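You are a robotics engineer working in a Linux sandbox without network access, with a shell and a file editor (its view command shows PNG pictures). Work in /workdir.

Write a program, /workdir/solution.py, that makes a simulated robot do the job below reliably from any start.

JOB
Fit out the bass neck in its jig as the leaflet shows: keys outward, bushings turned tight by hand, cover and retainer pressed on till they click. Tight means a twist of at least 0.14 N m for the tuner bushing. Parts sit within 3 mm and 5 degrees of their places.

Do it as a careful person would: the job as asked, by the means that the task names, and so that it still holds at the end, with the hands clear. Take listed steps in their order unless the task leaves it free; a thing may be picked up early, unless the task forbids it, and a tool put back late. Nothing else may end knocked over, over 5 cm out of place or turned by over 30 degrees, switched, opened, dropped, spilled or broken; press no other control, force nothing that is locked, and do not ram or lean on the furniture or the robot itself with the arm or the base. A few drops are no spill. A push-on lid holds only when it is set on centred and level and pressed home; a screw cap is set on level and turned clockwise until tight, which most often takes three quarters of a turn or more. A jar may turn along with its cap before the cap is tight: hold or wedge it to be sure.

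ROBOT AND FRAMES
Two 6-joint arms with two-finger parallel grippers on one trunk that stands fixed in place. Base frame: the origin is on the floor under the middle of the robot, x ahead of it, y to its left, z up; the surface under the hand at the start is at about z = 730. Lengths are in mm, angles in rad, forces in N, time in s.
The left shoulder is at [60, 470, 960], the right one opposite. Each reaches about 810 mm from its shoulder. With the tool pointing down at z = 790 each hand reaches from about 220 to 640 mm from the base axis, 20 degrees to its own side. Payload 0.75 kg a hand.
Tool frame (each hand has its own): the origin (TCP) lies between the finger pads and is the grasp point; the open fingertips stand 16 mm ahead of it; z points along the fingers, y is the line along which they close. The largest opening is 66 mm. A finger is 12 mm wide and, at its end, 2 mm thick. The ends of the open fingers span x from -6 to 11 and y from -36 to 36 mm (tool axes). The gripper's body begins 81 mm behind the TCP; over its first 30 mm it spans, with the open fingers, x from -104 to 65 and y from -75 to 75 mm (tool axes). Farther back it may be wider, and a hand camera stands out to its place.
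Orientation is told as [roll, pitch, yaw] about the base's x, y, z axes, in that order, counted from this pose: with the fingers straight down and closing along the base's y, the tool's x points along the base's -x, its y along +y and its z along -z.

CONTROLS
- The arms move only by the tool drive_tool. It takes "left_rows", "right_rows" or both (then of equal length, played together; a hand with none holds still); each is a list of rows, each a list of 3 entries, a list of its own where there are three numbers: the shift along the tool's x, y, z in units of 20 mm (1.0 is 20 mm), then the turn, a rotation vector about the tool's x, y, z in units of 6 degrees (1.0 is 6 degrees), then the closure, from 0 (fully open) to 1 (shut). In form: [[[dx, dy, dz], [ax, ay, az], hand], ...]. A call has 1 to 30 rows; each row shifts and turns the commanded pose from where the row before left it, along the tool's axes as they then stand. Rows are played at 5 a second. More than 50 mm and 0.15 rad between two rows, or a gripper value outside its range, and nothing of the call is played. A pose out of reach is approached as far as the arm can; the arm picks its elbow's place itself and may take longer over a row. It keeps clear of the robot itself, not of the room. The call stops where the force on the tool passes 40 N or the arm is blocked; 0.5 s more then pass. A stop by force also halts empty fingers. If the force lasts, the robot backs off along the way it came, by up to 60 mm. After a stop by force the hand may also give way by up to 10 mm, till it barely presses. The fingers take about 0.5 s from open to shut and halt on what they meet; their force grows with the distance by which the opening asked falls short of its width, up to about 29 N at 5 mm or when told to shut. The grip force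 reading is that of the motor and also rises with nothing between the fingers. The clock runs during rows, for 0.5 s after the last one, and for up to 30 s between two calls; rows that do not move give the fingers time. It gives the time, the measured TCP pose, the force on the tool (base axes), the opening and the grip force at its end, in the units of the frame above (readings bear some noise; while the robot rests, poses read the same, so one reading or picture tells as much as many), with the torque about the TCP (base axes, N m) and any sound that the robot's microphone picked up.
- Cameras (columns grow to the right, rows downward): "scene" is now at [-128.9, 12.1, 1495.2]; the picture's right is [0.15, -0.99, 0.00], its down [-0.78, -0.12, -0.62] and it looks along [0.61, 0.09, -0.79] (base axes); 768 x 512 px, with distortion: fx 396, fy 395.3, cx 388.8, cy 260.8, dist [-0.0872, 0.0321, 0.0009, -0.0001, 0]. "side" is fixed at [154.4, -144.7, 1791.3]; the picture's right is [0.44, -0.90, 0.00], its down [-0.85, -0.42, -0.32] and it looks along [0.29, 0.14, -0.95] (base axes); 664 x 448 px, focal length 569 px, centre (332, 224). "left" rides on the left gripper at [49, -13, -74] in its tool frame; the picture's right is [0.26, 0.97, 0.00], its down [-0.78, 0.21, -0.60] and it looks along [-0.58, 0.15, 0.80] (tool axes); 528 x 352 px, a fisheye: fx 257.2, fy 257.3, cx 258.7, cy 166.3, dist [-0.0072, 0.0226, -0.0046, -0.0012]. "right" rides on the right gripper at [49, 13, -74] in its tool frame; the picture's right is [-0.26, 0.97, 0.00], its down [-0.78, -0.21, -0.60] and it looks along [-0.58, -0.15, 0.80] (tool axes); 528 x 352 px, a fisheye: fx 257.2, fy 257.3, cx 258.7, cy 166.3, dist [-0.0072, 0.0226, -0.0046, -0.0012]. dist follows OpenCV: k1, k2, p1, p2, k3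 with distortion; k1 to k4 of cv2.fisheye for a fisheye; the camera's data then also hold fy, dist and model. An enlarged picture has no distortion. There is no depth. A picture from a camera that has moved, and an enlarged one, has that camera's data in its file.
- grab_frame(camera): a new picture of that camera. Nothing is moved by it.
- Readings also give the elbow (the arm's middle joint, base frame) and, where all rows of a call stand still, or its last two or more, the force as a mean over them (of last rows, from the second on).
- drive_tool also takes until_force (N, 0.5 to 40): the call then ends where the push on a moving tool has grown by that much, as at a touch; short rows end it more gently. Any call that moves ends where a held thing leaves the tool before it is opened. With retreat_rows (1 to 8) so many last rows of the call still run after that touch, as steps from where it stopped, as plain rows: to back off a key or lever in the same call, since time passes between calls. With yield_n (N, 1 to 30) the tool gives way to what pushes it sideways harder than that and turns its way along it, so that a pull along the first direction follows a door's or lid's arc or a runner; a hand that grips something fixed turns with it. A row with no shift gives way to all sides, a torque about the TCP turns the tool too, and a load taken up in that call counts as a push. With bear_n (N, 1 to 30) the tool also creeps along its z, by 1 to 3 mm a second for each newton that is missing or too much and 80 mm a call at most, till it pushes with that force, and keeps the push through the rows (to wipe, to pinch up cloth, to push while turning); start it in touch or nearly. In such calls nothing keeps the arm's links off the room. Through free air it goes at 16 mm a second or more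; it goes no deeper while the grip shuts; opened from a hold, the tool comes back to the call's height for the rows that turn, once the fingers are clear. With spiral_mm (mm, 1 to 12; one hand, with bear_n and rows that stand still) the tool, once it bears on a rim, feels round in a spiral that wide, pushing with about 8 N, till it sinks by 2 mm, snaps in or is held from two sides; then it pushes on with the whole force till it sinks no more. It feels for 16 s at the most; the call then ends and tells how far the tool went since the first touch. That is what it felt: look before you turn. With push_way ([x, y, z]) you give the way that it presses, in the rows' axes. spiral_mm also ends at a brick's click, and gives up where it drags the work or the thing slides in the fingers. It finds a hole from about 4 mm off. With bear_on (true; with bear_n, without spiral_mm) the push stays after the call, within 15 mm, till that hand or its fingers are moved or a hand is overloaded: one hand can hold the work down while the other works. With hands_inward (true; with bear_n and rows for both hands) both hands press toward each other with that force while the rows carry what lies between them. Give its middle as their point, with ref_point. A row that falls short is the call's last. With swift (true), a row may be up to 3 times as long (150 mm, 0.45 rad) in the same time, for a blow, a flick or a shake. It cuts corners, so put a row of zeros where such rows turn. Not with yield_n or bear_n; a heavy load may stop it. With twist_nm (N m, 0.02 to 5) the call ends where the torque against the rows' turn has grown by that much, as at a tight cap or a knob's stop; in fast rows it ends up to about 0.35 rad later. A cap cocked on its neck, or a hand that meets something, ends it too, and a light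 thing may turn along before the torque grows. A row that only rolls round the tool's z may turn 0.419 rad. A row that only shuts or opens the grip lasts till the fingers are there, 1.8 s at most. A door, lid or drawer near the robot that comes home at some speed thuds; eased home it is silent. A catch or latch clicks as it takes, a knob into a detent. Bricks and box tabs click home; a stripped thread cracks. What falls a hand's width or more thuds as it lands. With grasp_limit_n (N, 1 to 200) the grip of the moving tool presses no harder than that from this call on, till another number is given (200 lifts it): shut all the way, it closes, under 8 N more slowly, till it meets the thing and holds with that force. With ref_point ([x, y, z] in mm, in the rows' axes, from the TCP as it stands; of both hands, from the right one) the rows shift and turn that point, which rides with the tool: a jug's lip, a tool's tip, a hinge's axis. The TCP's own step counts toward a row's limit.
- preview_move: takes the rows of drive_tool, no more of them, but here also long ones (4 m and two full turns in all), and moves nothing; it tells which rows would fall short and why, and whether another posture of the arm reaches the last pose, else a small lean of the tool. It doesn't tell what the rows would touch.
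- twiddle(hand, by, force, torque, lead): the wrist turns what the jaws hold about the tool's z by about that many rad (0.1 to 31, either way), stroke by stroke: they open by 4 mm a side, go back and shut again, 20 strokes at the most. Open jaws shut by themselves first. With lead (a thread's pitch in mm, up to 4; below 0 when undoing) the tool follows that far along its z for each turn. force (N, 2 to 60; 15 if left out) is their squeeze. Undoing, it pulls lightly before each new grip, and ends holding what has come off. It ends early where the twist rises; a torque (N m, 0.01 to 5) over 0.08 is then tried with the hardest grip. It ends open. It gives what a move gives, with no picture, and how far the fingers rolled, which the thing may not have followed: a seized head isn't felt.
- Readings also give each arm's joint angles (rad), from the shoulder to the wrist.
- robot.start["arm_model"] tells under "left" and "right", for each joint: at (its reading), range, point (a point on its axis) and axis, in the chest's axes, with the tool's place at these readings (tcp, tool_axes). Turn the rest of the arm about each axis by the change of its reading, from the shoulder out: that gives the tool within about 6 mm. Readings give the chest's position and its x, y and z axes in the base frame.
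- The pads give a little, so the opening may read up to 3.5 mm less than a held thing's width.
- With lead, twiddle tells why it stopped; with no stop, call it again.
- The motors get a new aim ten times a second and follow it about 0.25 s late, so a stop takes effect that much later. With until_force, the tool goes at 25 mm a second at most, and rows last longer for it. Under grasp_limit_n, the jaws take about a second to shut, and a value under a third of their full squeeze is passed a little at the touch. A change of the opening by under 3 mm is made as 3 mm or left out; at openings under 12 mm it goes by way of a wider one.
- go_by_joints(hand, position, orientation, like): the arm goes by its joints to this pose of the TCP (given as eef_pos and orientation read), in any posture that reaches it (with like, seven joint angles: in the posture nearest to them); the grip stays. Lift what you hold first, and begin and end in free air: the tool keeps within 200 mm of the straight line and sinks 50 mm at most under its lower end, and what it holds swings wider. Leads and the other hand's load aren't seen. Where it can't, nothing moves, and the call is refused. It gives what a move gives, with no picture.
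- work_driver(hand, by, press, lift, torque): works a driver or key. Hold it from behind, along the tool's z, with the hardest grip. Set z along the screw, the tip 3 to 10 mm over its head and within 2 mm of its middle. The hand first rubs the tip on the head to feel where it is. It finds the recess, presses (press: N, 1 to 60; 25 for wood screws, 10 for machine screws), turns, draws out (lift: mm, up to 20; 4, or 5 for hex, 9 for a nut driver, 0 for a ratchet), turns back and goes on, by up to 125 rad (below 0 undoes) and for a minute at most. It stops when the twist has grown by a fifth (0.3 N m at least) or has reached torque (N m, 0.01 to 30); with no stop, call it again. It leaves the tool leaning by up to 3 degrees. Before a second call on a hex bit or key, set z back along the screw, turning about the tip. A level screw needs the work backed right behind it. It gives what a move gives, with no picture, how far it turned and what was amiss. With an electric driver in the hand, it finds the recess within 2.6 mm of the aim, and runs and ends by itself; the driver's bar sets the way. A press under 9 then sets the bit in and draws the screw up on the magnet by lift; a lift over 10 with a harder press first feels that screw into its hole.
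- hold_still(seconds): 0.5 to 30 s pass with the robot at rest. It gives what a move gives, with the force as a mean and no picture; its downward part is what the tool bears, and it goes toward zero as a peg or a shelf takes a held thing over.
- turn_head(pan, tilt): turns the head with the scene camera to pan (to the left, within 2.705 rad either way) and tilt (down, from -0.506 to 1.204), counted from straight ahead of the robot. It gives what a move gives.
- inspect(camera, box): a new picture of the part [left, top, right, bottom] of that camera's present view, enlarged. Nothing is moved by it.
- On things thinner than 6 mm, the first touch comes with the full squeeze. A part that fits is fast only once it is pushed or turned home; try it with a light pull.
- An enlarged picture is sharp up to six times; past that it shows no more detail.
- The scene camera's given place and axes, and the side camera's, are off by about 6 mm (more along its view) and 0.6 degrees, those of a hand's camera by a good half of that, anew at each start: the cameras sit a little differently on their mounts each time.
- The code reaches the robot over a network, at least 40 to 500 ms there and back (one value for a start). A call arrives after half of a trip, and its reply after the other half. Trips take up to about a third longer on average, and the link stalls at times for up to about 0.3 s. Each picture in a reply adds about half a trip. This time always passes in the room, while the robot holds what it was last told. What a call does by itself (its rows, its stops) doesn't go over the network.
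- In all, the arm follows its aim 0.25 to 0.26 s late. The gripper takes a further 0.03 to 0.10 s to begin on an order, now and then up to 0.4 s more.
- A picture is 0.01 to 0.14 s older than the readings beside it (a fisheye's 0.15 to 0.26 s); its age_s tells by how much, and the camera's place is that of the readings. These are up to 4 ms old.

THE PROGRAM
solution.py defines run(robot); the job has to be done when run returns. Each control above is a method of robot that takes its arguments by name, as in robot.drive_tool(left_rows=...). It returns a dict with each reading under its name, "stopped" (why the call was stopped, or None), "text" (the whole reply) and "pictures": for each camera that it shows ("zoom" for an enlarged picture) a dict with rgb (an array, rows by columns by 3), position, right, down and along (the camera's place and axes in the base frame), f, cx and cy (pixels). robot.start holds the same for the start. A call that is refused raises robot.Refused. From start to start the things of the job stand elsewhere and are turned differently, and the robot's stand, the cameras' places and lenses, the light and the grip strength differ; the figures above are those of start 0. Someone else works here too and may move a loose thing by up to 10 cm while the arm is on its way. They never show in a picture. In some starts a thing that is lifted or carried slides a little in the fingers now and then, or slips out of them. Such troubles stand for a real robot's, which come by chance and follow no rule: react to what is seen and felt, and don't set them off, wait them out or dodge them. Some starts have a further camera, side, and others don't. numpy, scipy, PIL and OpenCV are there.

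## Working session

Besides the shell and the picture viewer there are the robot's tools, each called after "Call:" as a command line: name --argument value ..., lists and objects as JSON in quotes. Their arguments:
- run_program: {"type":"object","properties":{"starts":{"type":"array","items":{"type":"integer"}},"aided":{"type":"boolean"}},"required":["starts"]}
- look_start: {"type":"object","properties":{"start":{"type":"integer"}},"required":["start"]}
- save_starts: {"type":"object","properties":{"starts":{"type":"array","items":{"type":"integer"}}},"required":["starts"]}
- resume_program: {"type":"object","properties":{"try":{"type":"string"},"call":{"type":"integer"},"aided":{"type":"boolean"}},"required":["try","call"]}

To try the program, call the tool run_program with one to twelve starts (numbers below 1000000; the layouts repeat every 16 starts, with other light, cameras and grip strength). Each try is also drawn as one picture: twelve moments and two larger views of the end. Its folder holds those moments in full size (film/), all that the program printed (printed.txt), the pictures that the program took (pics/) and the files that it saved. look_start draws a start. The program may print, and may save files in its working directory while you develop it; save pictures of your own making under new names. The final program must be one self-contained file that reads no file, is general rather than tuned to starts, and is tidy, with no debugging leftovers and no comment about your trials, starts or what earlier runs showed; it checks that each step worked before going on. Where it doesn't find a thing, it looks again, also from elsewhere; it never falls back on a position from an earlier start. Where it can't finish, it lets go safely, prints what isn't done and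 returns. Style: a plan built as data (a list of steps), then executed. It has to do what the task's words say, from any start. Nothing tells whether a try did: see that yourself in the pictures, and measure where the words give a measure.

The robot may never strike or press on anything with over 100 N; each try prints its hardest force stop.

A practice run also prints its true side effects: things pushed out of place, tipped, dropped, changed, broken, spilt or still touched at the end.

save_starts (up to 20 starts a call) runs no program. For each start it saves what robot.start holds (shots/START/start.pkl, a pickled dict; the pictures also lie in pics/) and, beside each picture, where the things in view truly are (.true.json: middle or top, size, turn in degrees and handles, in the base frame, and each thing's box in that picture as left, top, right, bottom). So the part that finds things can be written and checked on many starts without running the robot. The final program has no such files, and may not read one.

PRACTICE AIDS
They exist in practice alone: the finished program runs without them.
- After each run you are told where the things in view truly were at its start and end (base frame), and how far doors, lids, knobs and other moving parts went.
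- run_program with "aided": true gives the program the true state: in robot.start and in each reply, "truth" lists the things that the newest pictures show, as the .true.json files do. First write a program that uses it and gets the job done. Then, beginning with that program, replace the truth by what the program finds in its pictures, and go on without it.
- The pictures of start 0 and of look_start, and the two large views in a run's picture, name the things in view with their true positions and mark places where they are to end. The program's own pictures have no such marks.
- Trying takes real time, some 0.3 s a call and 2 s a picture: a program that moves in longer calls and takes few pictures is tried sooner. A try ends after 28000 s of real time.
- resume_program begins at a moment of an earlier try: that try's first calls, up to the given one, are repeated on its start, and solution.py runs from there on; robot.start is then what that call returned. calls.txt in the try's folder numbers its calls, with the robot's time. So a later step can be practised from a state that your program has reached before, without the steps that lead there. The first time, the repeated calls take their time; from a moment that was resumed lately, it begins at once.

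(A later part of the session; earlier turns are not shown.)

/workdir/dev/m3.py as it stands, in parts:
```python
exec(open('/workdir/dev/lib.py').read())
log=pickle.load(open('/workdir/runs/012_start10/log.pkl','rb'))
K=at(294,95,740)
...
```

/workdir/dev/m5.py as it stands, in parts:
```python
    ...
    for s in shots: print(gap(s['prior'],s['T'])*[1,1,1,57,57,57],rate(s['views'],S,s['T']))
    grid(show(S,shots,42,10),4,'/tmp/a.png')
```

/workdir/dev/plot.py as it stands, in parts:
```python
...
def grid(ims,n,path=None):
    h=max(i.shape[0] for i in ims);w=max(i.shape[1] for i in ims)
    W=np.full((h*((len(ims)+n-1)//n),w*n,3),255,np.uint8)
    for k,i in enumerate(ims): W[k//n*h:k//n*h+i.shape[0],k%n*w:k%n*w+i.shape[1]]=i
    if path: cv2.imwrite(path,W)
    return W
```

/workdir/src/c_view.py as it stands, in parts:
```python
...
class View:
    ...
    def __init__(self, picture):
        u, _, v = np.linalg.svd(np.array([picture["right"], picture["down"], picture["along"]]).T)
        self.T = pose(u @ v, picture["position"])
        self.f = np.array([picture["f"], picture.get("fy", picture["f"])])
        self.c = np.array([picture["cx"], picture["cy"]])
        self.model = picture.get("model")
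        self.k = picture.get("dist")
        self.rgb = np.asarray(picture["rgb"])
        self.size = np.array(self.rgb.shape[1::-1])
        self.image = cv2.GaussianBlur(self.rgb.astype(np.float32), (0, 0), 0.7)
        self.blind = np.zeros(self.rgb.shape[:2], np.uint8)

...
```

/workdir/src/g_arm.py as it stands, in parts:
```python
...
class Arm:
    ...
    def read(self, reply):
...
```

```bash
cd /workdir; sed -i 's/self.c = np.array(\[picture\["cx"\], picture\["cy"\]\])/self.c = np.array([picture["cx"], picture["cy"]]) - 0.5/' src/c_view.py; time python /tmp/k.py; cp /tmp/k.py dev/kf012.py; cat dev/plot.py; ls runs; ls runs/015*
```

```text
fingers 0.7093483757618945 [-2.35  2.55 -5.44  0.06  0.37 -0.21]
plate [-1.1 -3.1  0.1] plate [ 0.6 -1.  -0.2] plate [ 0.3 -0.7 -0. ] plate [-0.6  0.1 -0.1] plate [-0.2 -0.3 -0. ] plate [ 0.2 -0.2 -0.1] plate [-0.4  0.1  0.1] plate [ 0.2 -0.  -0.3] head [ 0.3 -0.2  0.4] head [-0.1 -0.1 -0.1] head [ 0.4 -0.8  0.1] head [-0.2  0.1  0. ] head [ 0.3 -0.1  0.1] nutslot [-0.1 -0.4 -0.4] nutslot [0.2 0.3 0.1] nutslot [ 0.2 -0.2 -0.2] nutslot [-0.2 -0.   0.1] nutslot [ 0.3  0.1 -0.3] nutslot [ 0.2 -0.3  0.3] nutslot [-0.3 -0.1 -0.5] hold [0.  0.3 0.1] hold [ 0.2  0.1 -0.1] hold [0.1 0.1 0.1] hold [-0.1  0.1 -0.2] hold [0.2 0.  0. ] hold [-0.1 -0.1 -0.2] hold [ 0.1 -0.1 -0. ] hold [ 0.   0.2 -0.2] pegs [-0.3  0.1  0.3] pegs [ 0.  -0.1 -0.3] pegs [-0.1  0.1  0.4] pegs [ 0.1 -0.   0.1] pegs [ 0.1 -0.  -0. ] pegs [-0.2 -0.1  0. ] out [-0.   0.2  0.2] out [ 0.2 -0.1  0.1] out [-0.2 -0.1  0.2] lane [-0.2 -0.3 -0.2] lane [0.  0.1 0.2] lane [ 0.2 -0.   0.1] [-0.63  0.17 -0.23  2.78  0.34  2.14] [-2.2   2.68 -5.41  0.12  0.22 -0.17]
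fingers 0.7876750900226224 [ 6.11 -1.87 -4.74 -0.    0.33 -0.03]
cradle [-6.  -5.9  0.6] cradle [2.4 3.1 0.9] cradle [ 0.2 -0.3  0. ] cradle [-0.   0.3 -0. ] cradle [-0.4  0.4  0.2] cradle [ 0.1 -0.2  0.1] tuner [0.2 0.1 0.3] tuner [-0.  0.  0.] tuner [0.2 0.  0. ] tuner [0.1 0.  0. ] tuner [ 0.3 -0.1  0.5] tuner [ 0.1  0.  -0. ] tuner [ 0.1  0.2 -0.1] tuner [-0.1 -0.1 -0.1] tuner [-0.1 -0.   0.2] tuner [ 0.5 -0.1  0.4] plate [-0.7  0.1 -0.4] plate [ 0.6 -0.2 -0.3] plate [-0.1  0.2 -0.1] plate [-0.1  0.4 -0.3] plate [-0.  -0.1  0.3] lane [ 0.2  0.6 -0.5] lane [0.2 0.2 0.1] lane [ 0.7 -0.1 -0.3] washer [-0.2  0.7  0.1] washer [ 0.2 -0.7 -0.2] washer [-0.1  0.4  0.1] washer [ 0.2 -0.6 -0.2] washer [0.3 0.3 0.1] washer [0.2 0.3 0.2] neck [-0.1  0.4  0.3] neck [ 0.5 -0.2 -0.1] neck [-0.2 -0.   0.1] neck [ 0.2  0.3 -0.1] neck [ 0.2  0.3 -0. ] heel [-0.2  1.   0.6] heel [ 0.1 -0.3 -0.4] heel [-0.3  0.1 -0.3] heel [0.  0.4 0.4] heel [ 0.5  0.  -0.4] cradle [-0.3 -0.   0.2] [-0.49 -0.01  0.05  1.02 -1.98 -0.01] [ 6.13 -2.32 -4.7  -0.15  0.23 -0.22]
[array([-8.18,  1.01,  0.55,  0.05,  0.02, -0.15]), array([ 2.54, -3.18,  1.92,  0.15, -0.06, -0.26])] [-0.09 -0.11  0.56  0.08  0.11  0.01]
import numpy as np, cv2
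COL=[(0,0,255),(0,160,0),(255,0,0),(0,160,220),(200,0,200),(160,160,0),(0,0,0)]
def panel(series,title='',w=420,h=280,pts=True,lines=True):
    im=np.full((h,w,3),255,np.uint8)
    X=np.concatenate([np.asarray(s[0],float) for s in series]);Y=np.concatenate([np.asarray(s[1],float) for s in series])
    x0,x1,y0,y1=np.nanmin(X),np.nanmax(X),np.nanmin(Y),np.nanmax(Y)
    if x1==x0:x1+=1
    if y1==y0:y1+=1
    f=lambda x,y:(int(45+(x-x0)/(x1-x0)*(w-55)),int(h-20-(y-y0)/(y1-y0)*(h-40)))
    def ticks(a,b):
        s=10**np.floor(np.log10((b-a)/4)); s*=[k for k in(1,2,5,10) if (b-a)/(s*k)<9][0]
        return np.arange(np.ceil(a/s)*s,b+1e-9,s)
    for t in ticks(x0,x1): cv2.line(im,f(t,y0),f(t,y1),(225,)*3); cv2.putText(im,f'{t:.4g}',(f(t,y0)[0]-10,h-5),0,.35,(0,0,0))
    for t in ticks(y0,y1): cv2.line(im,f(x0,t),f(x1,t),(225,)*3); cv2.putText(im,f'{round(t,6):.4g}',(2,f(x0,t)[1]+3),0,.35,(0,0,0))
    for k,s in enumerate(series):
        P=np.array([f(x,y) for x,y in zip(s[0],s[1]) if np.isfinite(x+y)])
        if lines: cv2.polylines(im,[P],False,COL[k%7],1,cv2.LINE_AA)
        if pts:
            for p in P: cv2.circle(im,tuple(map(int,p)),2,COL[k%7],-1)
    cv2.putText(im,title,(50,13),0,.45,(0,0,0))
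    return im
def grid(ims,n,path=None):
    h=max(i.shape[0] for i in ims);w=max(i.shape[1] for i in ims)
    W=np.full((h*((len(ims)+n-1)//n),w*n,3),255,np.uint8)
    for k,i in enumerate(ims): W[k//n*h:k//n*h+i.shape[0],k%n*w:k%n*w+i.shape[1]]=i
    if path: cv2.imwrite(path,W)
    return W
002_start1
003_start0
004_start0
004_start1
004_start2
004_start3
004_start4
004_start5
004_start6
004_start7
005_start10
005_start11
005_start12
005_start13
005_start14
005_start15
005_start8
005_start9
006_start0
007_start0
008_start0
009_start0
010_start5
011_start5
012_start10
013_start0
014_start17
014_start34
015_start1
calls.txt
film
film.png
log.pkl
pics
printed.txt
solution.py
real	0m11.374s
user	0m11.307s
sys	0m0.245s
```

View /workdir/start0/pics/000_scene.png

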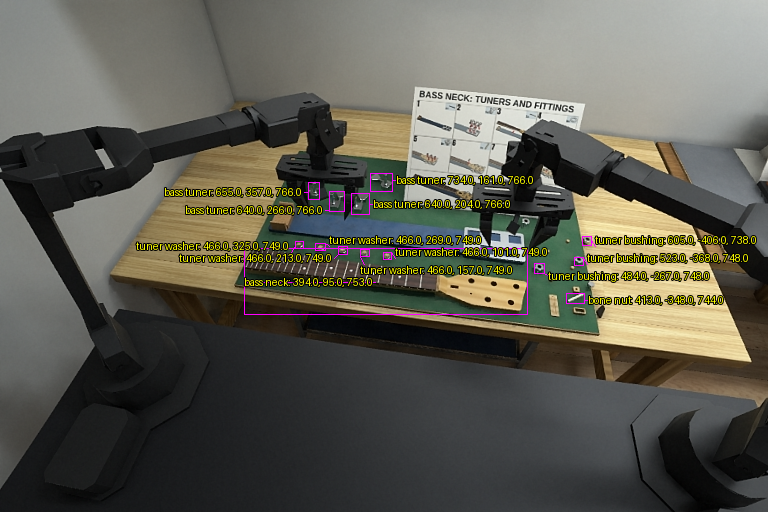

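```bash
cd /workdir; cat > /tmp/v.py <<'E'
exec(open('/workdir/dev/lib.py').read())
log=pickle.load(open('/workdir/runs/012_start10/log.pkl','rb'))
print([(i,l['tag']) for i,l in enumerate(log) if i%2==0])
ims=[]
for i in (17,35,57,61,73,143,147,151):
    im=log[i]['pic']['rgb'][...,::-1].copy(); cv2.putText(im,f"{i} {log[i]['tag']}",(5,15),0,.5,(0,255,255)); ims.append(cv2.resize(im,(440,440)))
grid(ims,4,'/tmp/a.png')
E
python /tmp/v.py; cat runs/015_start1/calls.txt | head -20; cat solution.py | head -60
```

```text
[(0, 'scene'), (2, 'tile'), (4, 'tile'), (6, 'tile'), (8, 'tile'), (10, 'tile'), (12, 'tile'), (14, 'tile'), (16, 'plate'), (18, 'plate'), (20, 'plate'), (22, 'plate'), (24, 'plate'), (26, 'plate'), (28, 'plate'), (30, 'plate'), (32, 'head'), (34, 'head'), (36, 'head'), (38, 'head'), (40, 'head'), (42, 'nutslot'), (44, 'nutslot'), (46, 'nutslot'), (48, 'nutslot'), (50, 'nutslot'), (52, 'nutslot'), (54, 'nutslot'), (56, 'hold'), (58, 'hold'), (60, 'hold'), (62, 'hold'), (64, 'hold'), (66, 'hold'), (68, 'hold'), (70, 'hold'), (72, 'pegs'), (74, 'pegs'), (76, 'pegs'), (78, 'pegs'), (80, 'pegs'), (82, 'pegs'), (84, 'out'), (86, 'out'), (88, 'out'), (90, 'lane'), (92, 'lane'), (94, 'lane'), (96, 'washer'), (98, 'washer'), (100, 'washer'), (102, 'washer'), (104, 'washer'), (106, 'washer'), (108, 'neck'), (110, 'neck'), (112, 'neck'), (114, 'neck'), (116, 'neck'), (118, 'heel'), (120, 'heel'), (122, 'heel'), (124, 'heel'), (126, 'heel'), (128, 'cradle'), (130, 'cradle'), (132, 'cradle'), (134, 'cradle'), (136, 'cradle'), (138, 'cradle'), (140, 'cradle'), (142, 'tuner'), (144, 'tuner'), (146, 'tuner'), (148, 'tuner'), (150, 'tuner'), (152, 'tuner'), (154, 'tuner'), (156, 'tuner'), (158, 'tuner'), (160, 'tuner'), (162, 'plate'), (164, 'plate'), (166, 'plate'), (168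, 'plate'), (170, 'plate'), (172, 'lane'), (174, 'lane'), (176, 'lane')]
1 1.9 s go_by_joints
2 3.3 s go_by_joints
3 4.3 s drive_tool
4 5.4 s drive_tool
5 6.4 s drive_tool
6 7.5 s drive_tool
7 8.5 s drive_tool
8 9.6 s drive_tool
9 10.6 s drive_tool
10 11.7 s drive_tool
11 12.7 s drive_tool
12 13.8 s drive_tool
13 14.8 s drive_tool
14 15.9 s drive_tool
15 16.9 s drive_tool
16 17.9 s drive_tool
17 19.0 s drive_tool
18 20.1 s drive_tool
19 21.1 s drive_tool
20 22.2 s drive_tool
exec(open('/workdir/dev/base0.py').read())
def run(robot):
    A={h:Arm(robot,h) for h in SIDE}; log=[]; T0={}
    def jump(h,T):
        o=Rotation.from_matrix(T[:3,:3]@DOWN).as_euler('xyz'); a=A[h]
        a.r=robot.go_by_joints(hand=h,position=[float(x) for x in T[:3,3]],orientation=[float(x) for x in o]); a.cmd=T.copy(); T0[h]=T
    def play(tag,Ts):
        rows={}
        for h,a in A.items():
            rows[h+'_rows']=[]
            for T in Ts[h]:
                rows[h+'_rows']+=[[[0,0,0],[0,0,0],0.]] if T is None else rows_between(a.cmd,T,0.,49,.149)
                if T is not None: a.cmd=T
        r=robot.drive_tool(**rows)
        for h in A: log.append((tag,h,r['t'],inv(T0[h])@A[h].cmd,inv(T0[h])@read(r,h)))
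    jump('left',tool([500,470,880])); jump('right',tool([500,-470,880]))
    for step,n in ((.5,24),(2,16),(8,12)):
      for rep in range(2):
        f=lambda k:{'right':[T0['right']@pose(rz(k*step/1000)),None],'left':[T0['left']@pose(None,(0,k*step/4,0)),None]}
        play(('back',step,rep),f(-12/step))
        for k in range(n): play(('stair',step,rep),f(k))
    for rep in range(16):
        play(('rep',0,0),{'right':[T0['right']@pose(rz(-.03)),None,None,T0['right'],None,None],'left':[T0['left']@pose(None,(0,-8,0)),None,None,T0['left'],None,None]})
    for rep in range(16):
        play(('rep',1,0),{'right':[T0['right']@pose(rz(-d/1000)) for d in (30,30,20,12,7,4,2,1,.5,0)],'left':[T0['left']@pose(None,(0,-d/4,0)) for d in (30,30,20,12,7,4,2,1,.5,0)]})
    pickle.dump(log,open('log.pkl','wb'))
```

View /tmp/a.png

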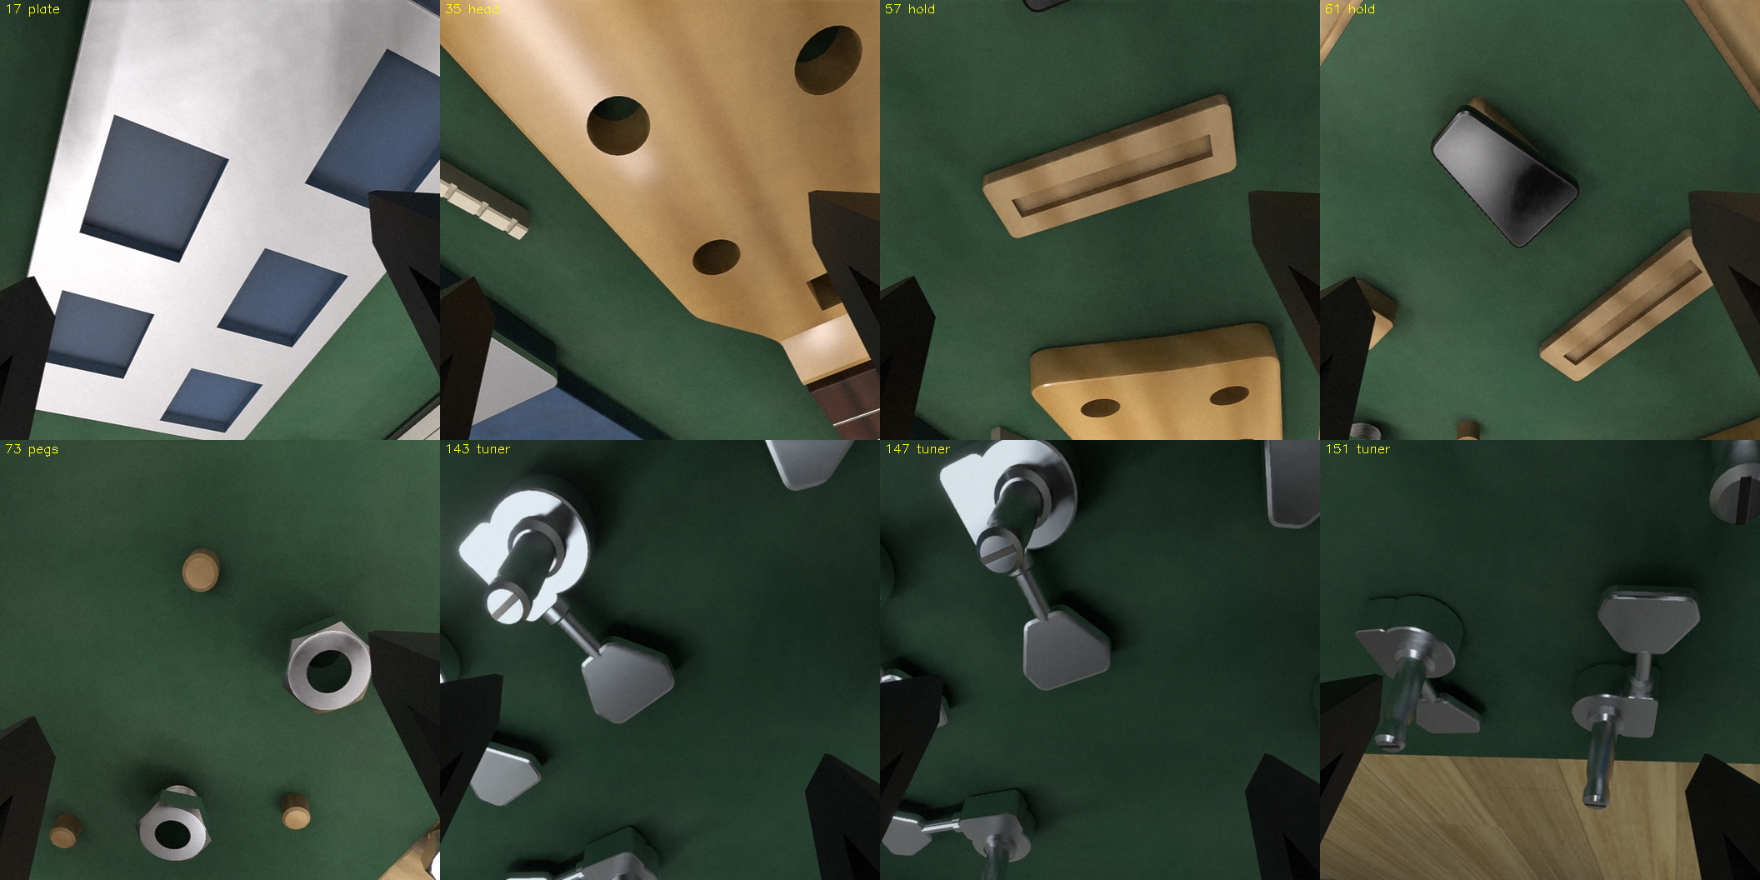

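```bash
cd /workdir; cut -c1-260 runs/013_start0/printed.txt | head -40; python - <<'E'
import json
d=json.load(open('/workdir/shots/5/pics/000_scene.true.json')) if __import__('os').path.exists('/workdir/shots/5/pics/000_scene.true.json') else None
print(str(d)[:900])
E
ls shots/5 shots/5/pics; ls runs/013_start0
```

```text
{'stopped': None, 'text': 'every row is in reach', 'every row is in reach': ''}
jump 2.0 [ 463.4 -133.   793.2] e [-6.6 -3.  -6.8] [ 3.  7.  9.  1. 14.  8.] F [-7.0, -4.8, 1.5] [-0.07, 0.11, -0.04] 
t: 2.0
left_eef_pos: [369.2, 195.4, 985.9]
left_orientation: [0.004, 0.009, 0.0]
left_ft_force: [-1.6, 1.0, -1.3]
left_moment: [-0.01, -0.07, 0.02]
left_gripper_width: 65.9
left_finger_force: 0.0
left_joint angles: [0.724, 0.209, 0.0, 1.548, 0.003, 1.395, 0.723]
left_elbow: [150.0, 390.0, 1241.0]
right_eef_pos: [463.4, -133.0, 793.2]
right_orientation: [0.002, -0.12, 0.695]
right_ft_force: [-7.0, -4.8, 1.5]
right_moment: [-0.07, 0.11, -0.04]
right_gripper_width: 65.9
right_finger_force: 0.1
right_joint angles: [0.696, 0.726, 0.0, 1.382, 0.002, 0.915, 0.0]
right_elbow: [247.0, -314.0, 1145.0]
c
still 3.7 [ 466.  -132.   792.8] e [-4.  -2.  -7.2] [ 2.  9.  9.  0. -1. -2.] F [-2.3, -2.4, 1.7] [-0.03, 0.02, 0.0] 
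hold 19.6 [ 466.1 -132.3  791.3] e [-3.9 -2.3 -8.7] [ 1. 11. 10. -0. -4. -1.] F [-1.6, -0.3, 1.3] [0.0, 0.02, 0.01] 
hold 35.5 [ 466.1 -132.8  790.2] e [-3.9 -2.8 -9.8] [ 1. 15.  7. -0. -1. -0.] F [-0.8, -0.6, 0.5] [0.0, 0.01, -0.02] 
A 39.4 [ 330.4 -399.2  893.4] e [ 0.4  0.8 -6.6] [-0. 27. -3.  2. -6. -4.] F [5.8, 2.3, -1.8] [0.1, -0.11, 0.01] 
B 45.0 [ 397.2 -303.7  945.4] e [-2.8 -3.7 -4.6] [-6. -1. 17.  1. -5.  3.] F [-6.5, -2.7, -1.6] [0.08, -0.19, -0.02] 
back 47.9 [ 464.5 -137.3  791.7] e [-5.5 -7.3 -8.3] [-4.  3. 23.  0.  2. -3.] F [-6.3, -5.5, 2.1] [-0.05, 0.17, -0.02] 
hold 73.8 [ 466.2 -134.7  791.3] e [-3.8 -4.7 -8.7] [-2.  9. 14. -2. -2. -2.] F [-2.7, -0.6, 0.9] [-0.03, 0.07, 0.0] 
A 77.7 [ 330.1 -399.7  892.2] e [ 0.1  0.3 -7.8] [ -2.  26.   2.   0. -14.  -3.] F [4.5, 3.0, -1.0] [0.14, -0.06, 0.06] 
B 83.2 [ 396.4 -305.7  944.4] e [-3.6 -5.7 -5.6] [-10.  -5.  26.   1. -10.  -4.] F [-5.6, -3.3, -1.8] [0.03, -0.13, 0.0] 
back 86.1 [ 465.5 -135.3  792.6] e [-4.5 -5.3 -7.4] [-3.  3. 21.  4. -5. -4.] F [-7.3, -6.0, 0.5] [0.03, -0.02, 0.01] 
hold 112.0 [ 466.5 -133.5  792.2] e [-3.5 -3.5 -7.8] [-2.  8. 12.  3. -3. -6.] F [-1.1, -0.9, 0.7] [0.02, 0.02, -0.02] 
z770 113.5 [ 468.3 -131.6  766.8] e [-1.7 -1.6 -3.2] [-1.  3.  6.  3. -2. -4.] F [1.2, 1.4, 1.4] [-0.07, 0.11, 0.02] 
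z766 115.0 [ 467.9 -132.1  763.8] e [-2.1 -2.1 -2.2] [-1. -1.  9.  3. -2. -4.] F [1.8, 0.8, 1.5] [-0.11, 0.12, 0.02] 
z762 116.5 [ 466.9 -132.9  758.1] e [-3.1 -2.9 -3.9] [-1.  2. 11.  3. -1. -6.] F [0.0, -0.5, 4.4] [-0.07, 0.14, -0.01] 
z758 118.0 [ 467.  -132.9  757.9] e [-3.  -2.9 -0.1] [-2. -6. 11.  3.  7. -6.] F [-4.4, -4.5, 11.7] [-0.19, 0.27, -0.02] 
z754 119.5 [ 467.1 -132.8  757.8] e [-2.9 -2.8  3.8] [ -1. -13.  10.   3.  15.  -6.] F [-7.5, -7.3, 15.4] [-0.26, 0.31, 0.01] 
z750 121.0 [ 467.2 -132.8  757.6] e [-2.8 -2.8  7.6] [ -2. -22.  12.   3.  19.  -6.] F [-11.8, -10.3, 21.0] [-0.36, 0.46, 0.05] 
z746 122.6 [ 467.6 -132.6  757.5] e [-2.4 -2.6 11.5] [ -2. -29.  10.   3.  28.  -6.] F [-17.0, -14.0, 27.6] [-0.52, 0.61, 0.03] 
z742 124.0 [ 469.5 -133.3  758.3] e [-0.5 -3.3 16.3] [ -5. -39.  12.   4.  30.  -8.] F [3.7, 2.3, -0.1] [-0.13, 0.07, 0.03] stopped in row 3 (right hand): the force on the tool passed its limit at 40 N (the readings are from after the stop); the commanded pose
t: 124.0
{'time_s': 0.0, 'things': [{'name': 'bass neck', 'centre': [344.0, 45.0, 753.0], 'size': [659.0, 84.0, 26.0], 'yaw': -90.0, 'tilt': 0, 'foot_top_z': [740.0, 766.0], 'box': [167, 313, 432, 405]}, {'name': 'bass tuner', 'centre': [626.0, 381.0, 766.0], 'size': [39.0, 69.0, 52.0], 'yaw': 45.0, 'tilt': 0, 'foot_top_z': [740.0, 791.0], 'box': [173, 287, 200, 311]}, {'name': 'tuner washer', 'centre': [416.0, 275.0, 749.0], 'size': [21.0, 21.0, 2.0], 'yaw': -90.0, 'tilt': 0, 'foot_top_z': [748.0, 750.0], 'box': [214, 350, 223, 358]}, {'name': 'bass tuner', 'centre': [590.0, 278.0, 766.0], 'size': [39.0, 69.0, 52.0], 'yaw': -90.0, 'tilt': 0, 'foot_top_z': [740.0, 791.0], 'box': [212, 293, 229, 315]}, {'name': 'tuner washer', 'centre': [416.0, 219.0, 749.0], 'size': [21.0, 21.0, 2.0],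 'yaw': -90.0, 'tilt': 0, 'foot_top_z': [748.0, 750.0], 'box': [236, 345, 245, 353]}, {'name': 'bass tuner', 'cent
shots/5:
pics
start.pkl

shots/5/pics:
000_left.json
000_left.png
000_left.true.json
000_right.json
000_right.png
000_right.true.json
000_scene.json
000_scene.png
000_scene.true.json
000_side.json
000_side.png
000_side.true.json
calls.txt
film
film.png
pics
printed.txt
solution.py
```

```bash
cd /workdir; grep -n -i "stop\|touch\|bear\|ended" runs/013_start0/printed.txt | cut -c1-420; sed -n 1,60p runs/013_start0/solution.py | cut -c1-220
```

```text
1:{'stopped': None, 'text': 'every row is in reach', 'every row is in reach': ''}
39:z742 124.0 [ 469.5 -133.3  758.3] e [-0.5 -3.3 16.3] [ -5. -39.  12.   4.  30.  -8.] F [3.7, 2.3, -0.1] [-0.13, 0.07, 0.03] stopped in row 3 (right hand): the force on the tool passed its limit at 40 N (the readings are from after the stop); the commanded pose is now the measured one
58:touch5 131.2 [ 468.8 -131.5  757.9] e [-1.2 -1.5 17.9] [ -1. -38.   3.  -0.  43.   2.] F [3.8, 3.0, 4.9] [-0.24, 0.22, -0.01] stopped in row 2 (right hand): the force on the tool changed by as much as was asked; the commanded pose now lies on the row's line, as far along as the tool got
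75:bear 159.5 [ 470.3 -130.3  758. ] e [ 1.5  1.2 -3.9] [-1. 11. -7.  3. -8. -3.] F [-6.0, -5.2, 6.1] [0.02, -0.02, -0.01] 
89:bear 164.4 [ 472.4 -128.5  757.6] e [ 2.1  1.8 -0.4] [  0.   6. -11.   0.  -1.   0.] F [-13.4, -9.7, 20.0] [-0.38, 0.38, 0.03] 
exec(open('/workdir/dev/base0.py').read())
def run(robot):
    h='right'; a=Arm(robot,h); log=[]
    def rep(tag,T=None):
        T=a.cmd if T is None else T; r=a.r
        print(tag,round(r['t'],1),a.T[:3,3],'e',a.T[:3,3]-T[:3,3],np.round((ik(h,a.T)-ik(h,T))*1000,0),'F',r[h+'_ft_force'],r[h+'_moment'],r['stopped'] or '')
    def jump(T):
        o=Rotation.from_matrix(T[:3,:3]@DOWN).as_euler('xyz')
        a.r=robot.go_by_joints(hand=h,position=[float(x) for x in T[:3,3]],orientation=[float(x) for x in o]); a.cmd=T.copy()
    T0=tool([470,-130,800],0.7,0.15)
    r=robot.preview_move(right_rows=[[[0,0,1],[0,0,0],0]]); print({k:v for k,v in r.items() if k not in('truth','pictures')})
    jump(T0); rep('jump'); print(a.r['text'][:600])
    a.g=1.
    a.go(T0); rep('still')
    for k in range(2): a.r=robot.hold_still(seconds=15); rep('hold')
    for k in range(2):
        a.go(tool([330,-400,900],-1.0,0.3)); rep('A'); a.go(tool([400,-300,950],1.8,0.0)); rep('B'); a.go(T0); rep('back')
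        a.r=robot.hold_still(seconds=25); rep('hold')
    for z in list(range(770,728,-4))+list(range(720,660,-10)):
        a.go(tool([470,-130,z],0.7,0.15),wait=2); rep('z%d'%z)
        if a.r['stopped']: print(a.r['text'][:500]); break
    a.go(a.cmd,wait=2); rep('after')
    C=a.cmd.copy(); C[2,3]+=50; a.go(C); rep('up50')
    jump(T0); rep('jump')
    C=T0.copy(); C[2,3]=740; a.go(C,until_force=5,wait=0); rep('touch5'); print(a.r['text'][:400])
    a.cmd=a.T; a.go(a.cmd,wait=3); rep('after'); C=a.cmd.copy(); C[2,3]+=30; a.go(C); rep('up30'); a.r=robot.hold_still(seconds=20); rep('hold')
    C=a.cmd.copy(); C[2,3]-=26; a.go(C); rep('down26')
    for n in (5,20):
        a.go(a.cmd,wait=10,bear_n=n); rep('bear'); print(a.r['text'][:400])
        a.cmd=a.T; a.go(a.cmd,wait=3); rep('after')
    C=a.cmd.copy(); C[2,3]+=30; a.go(C); rep('up30'); a.r=robot.hold_still(seconds=20); rep('hold')
```

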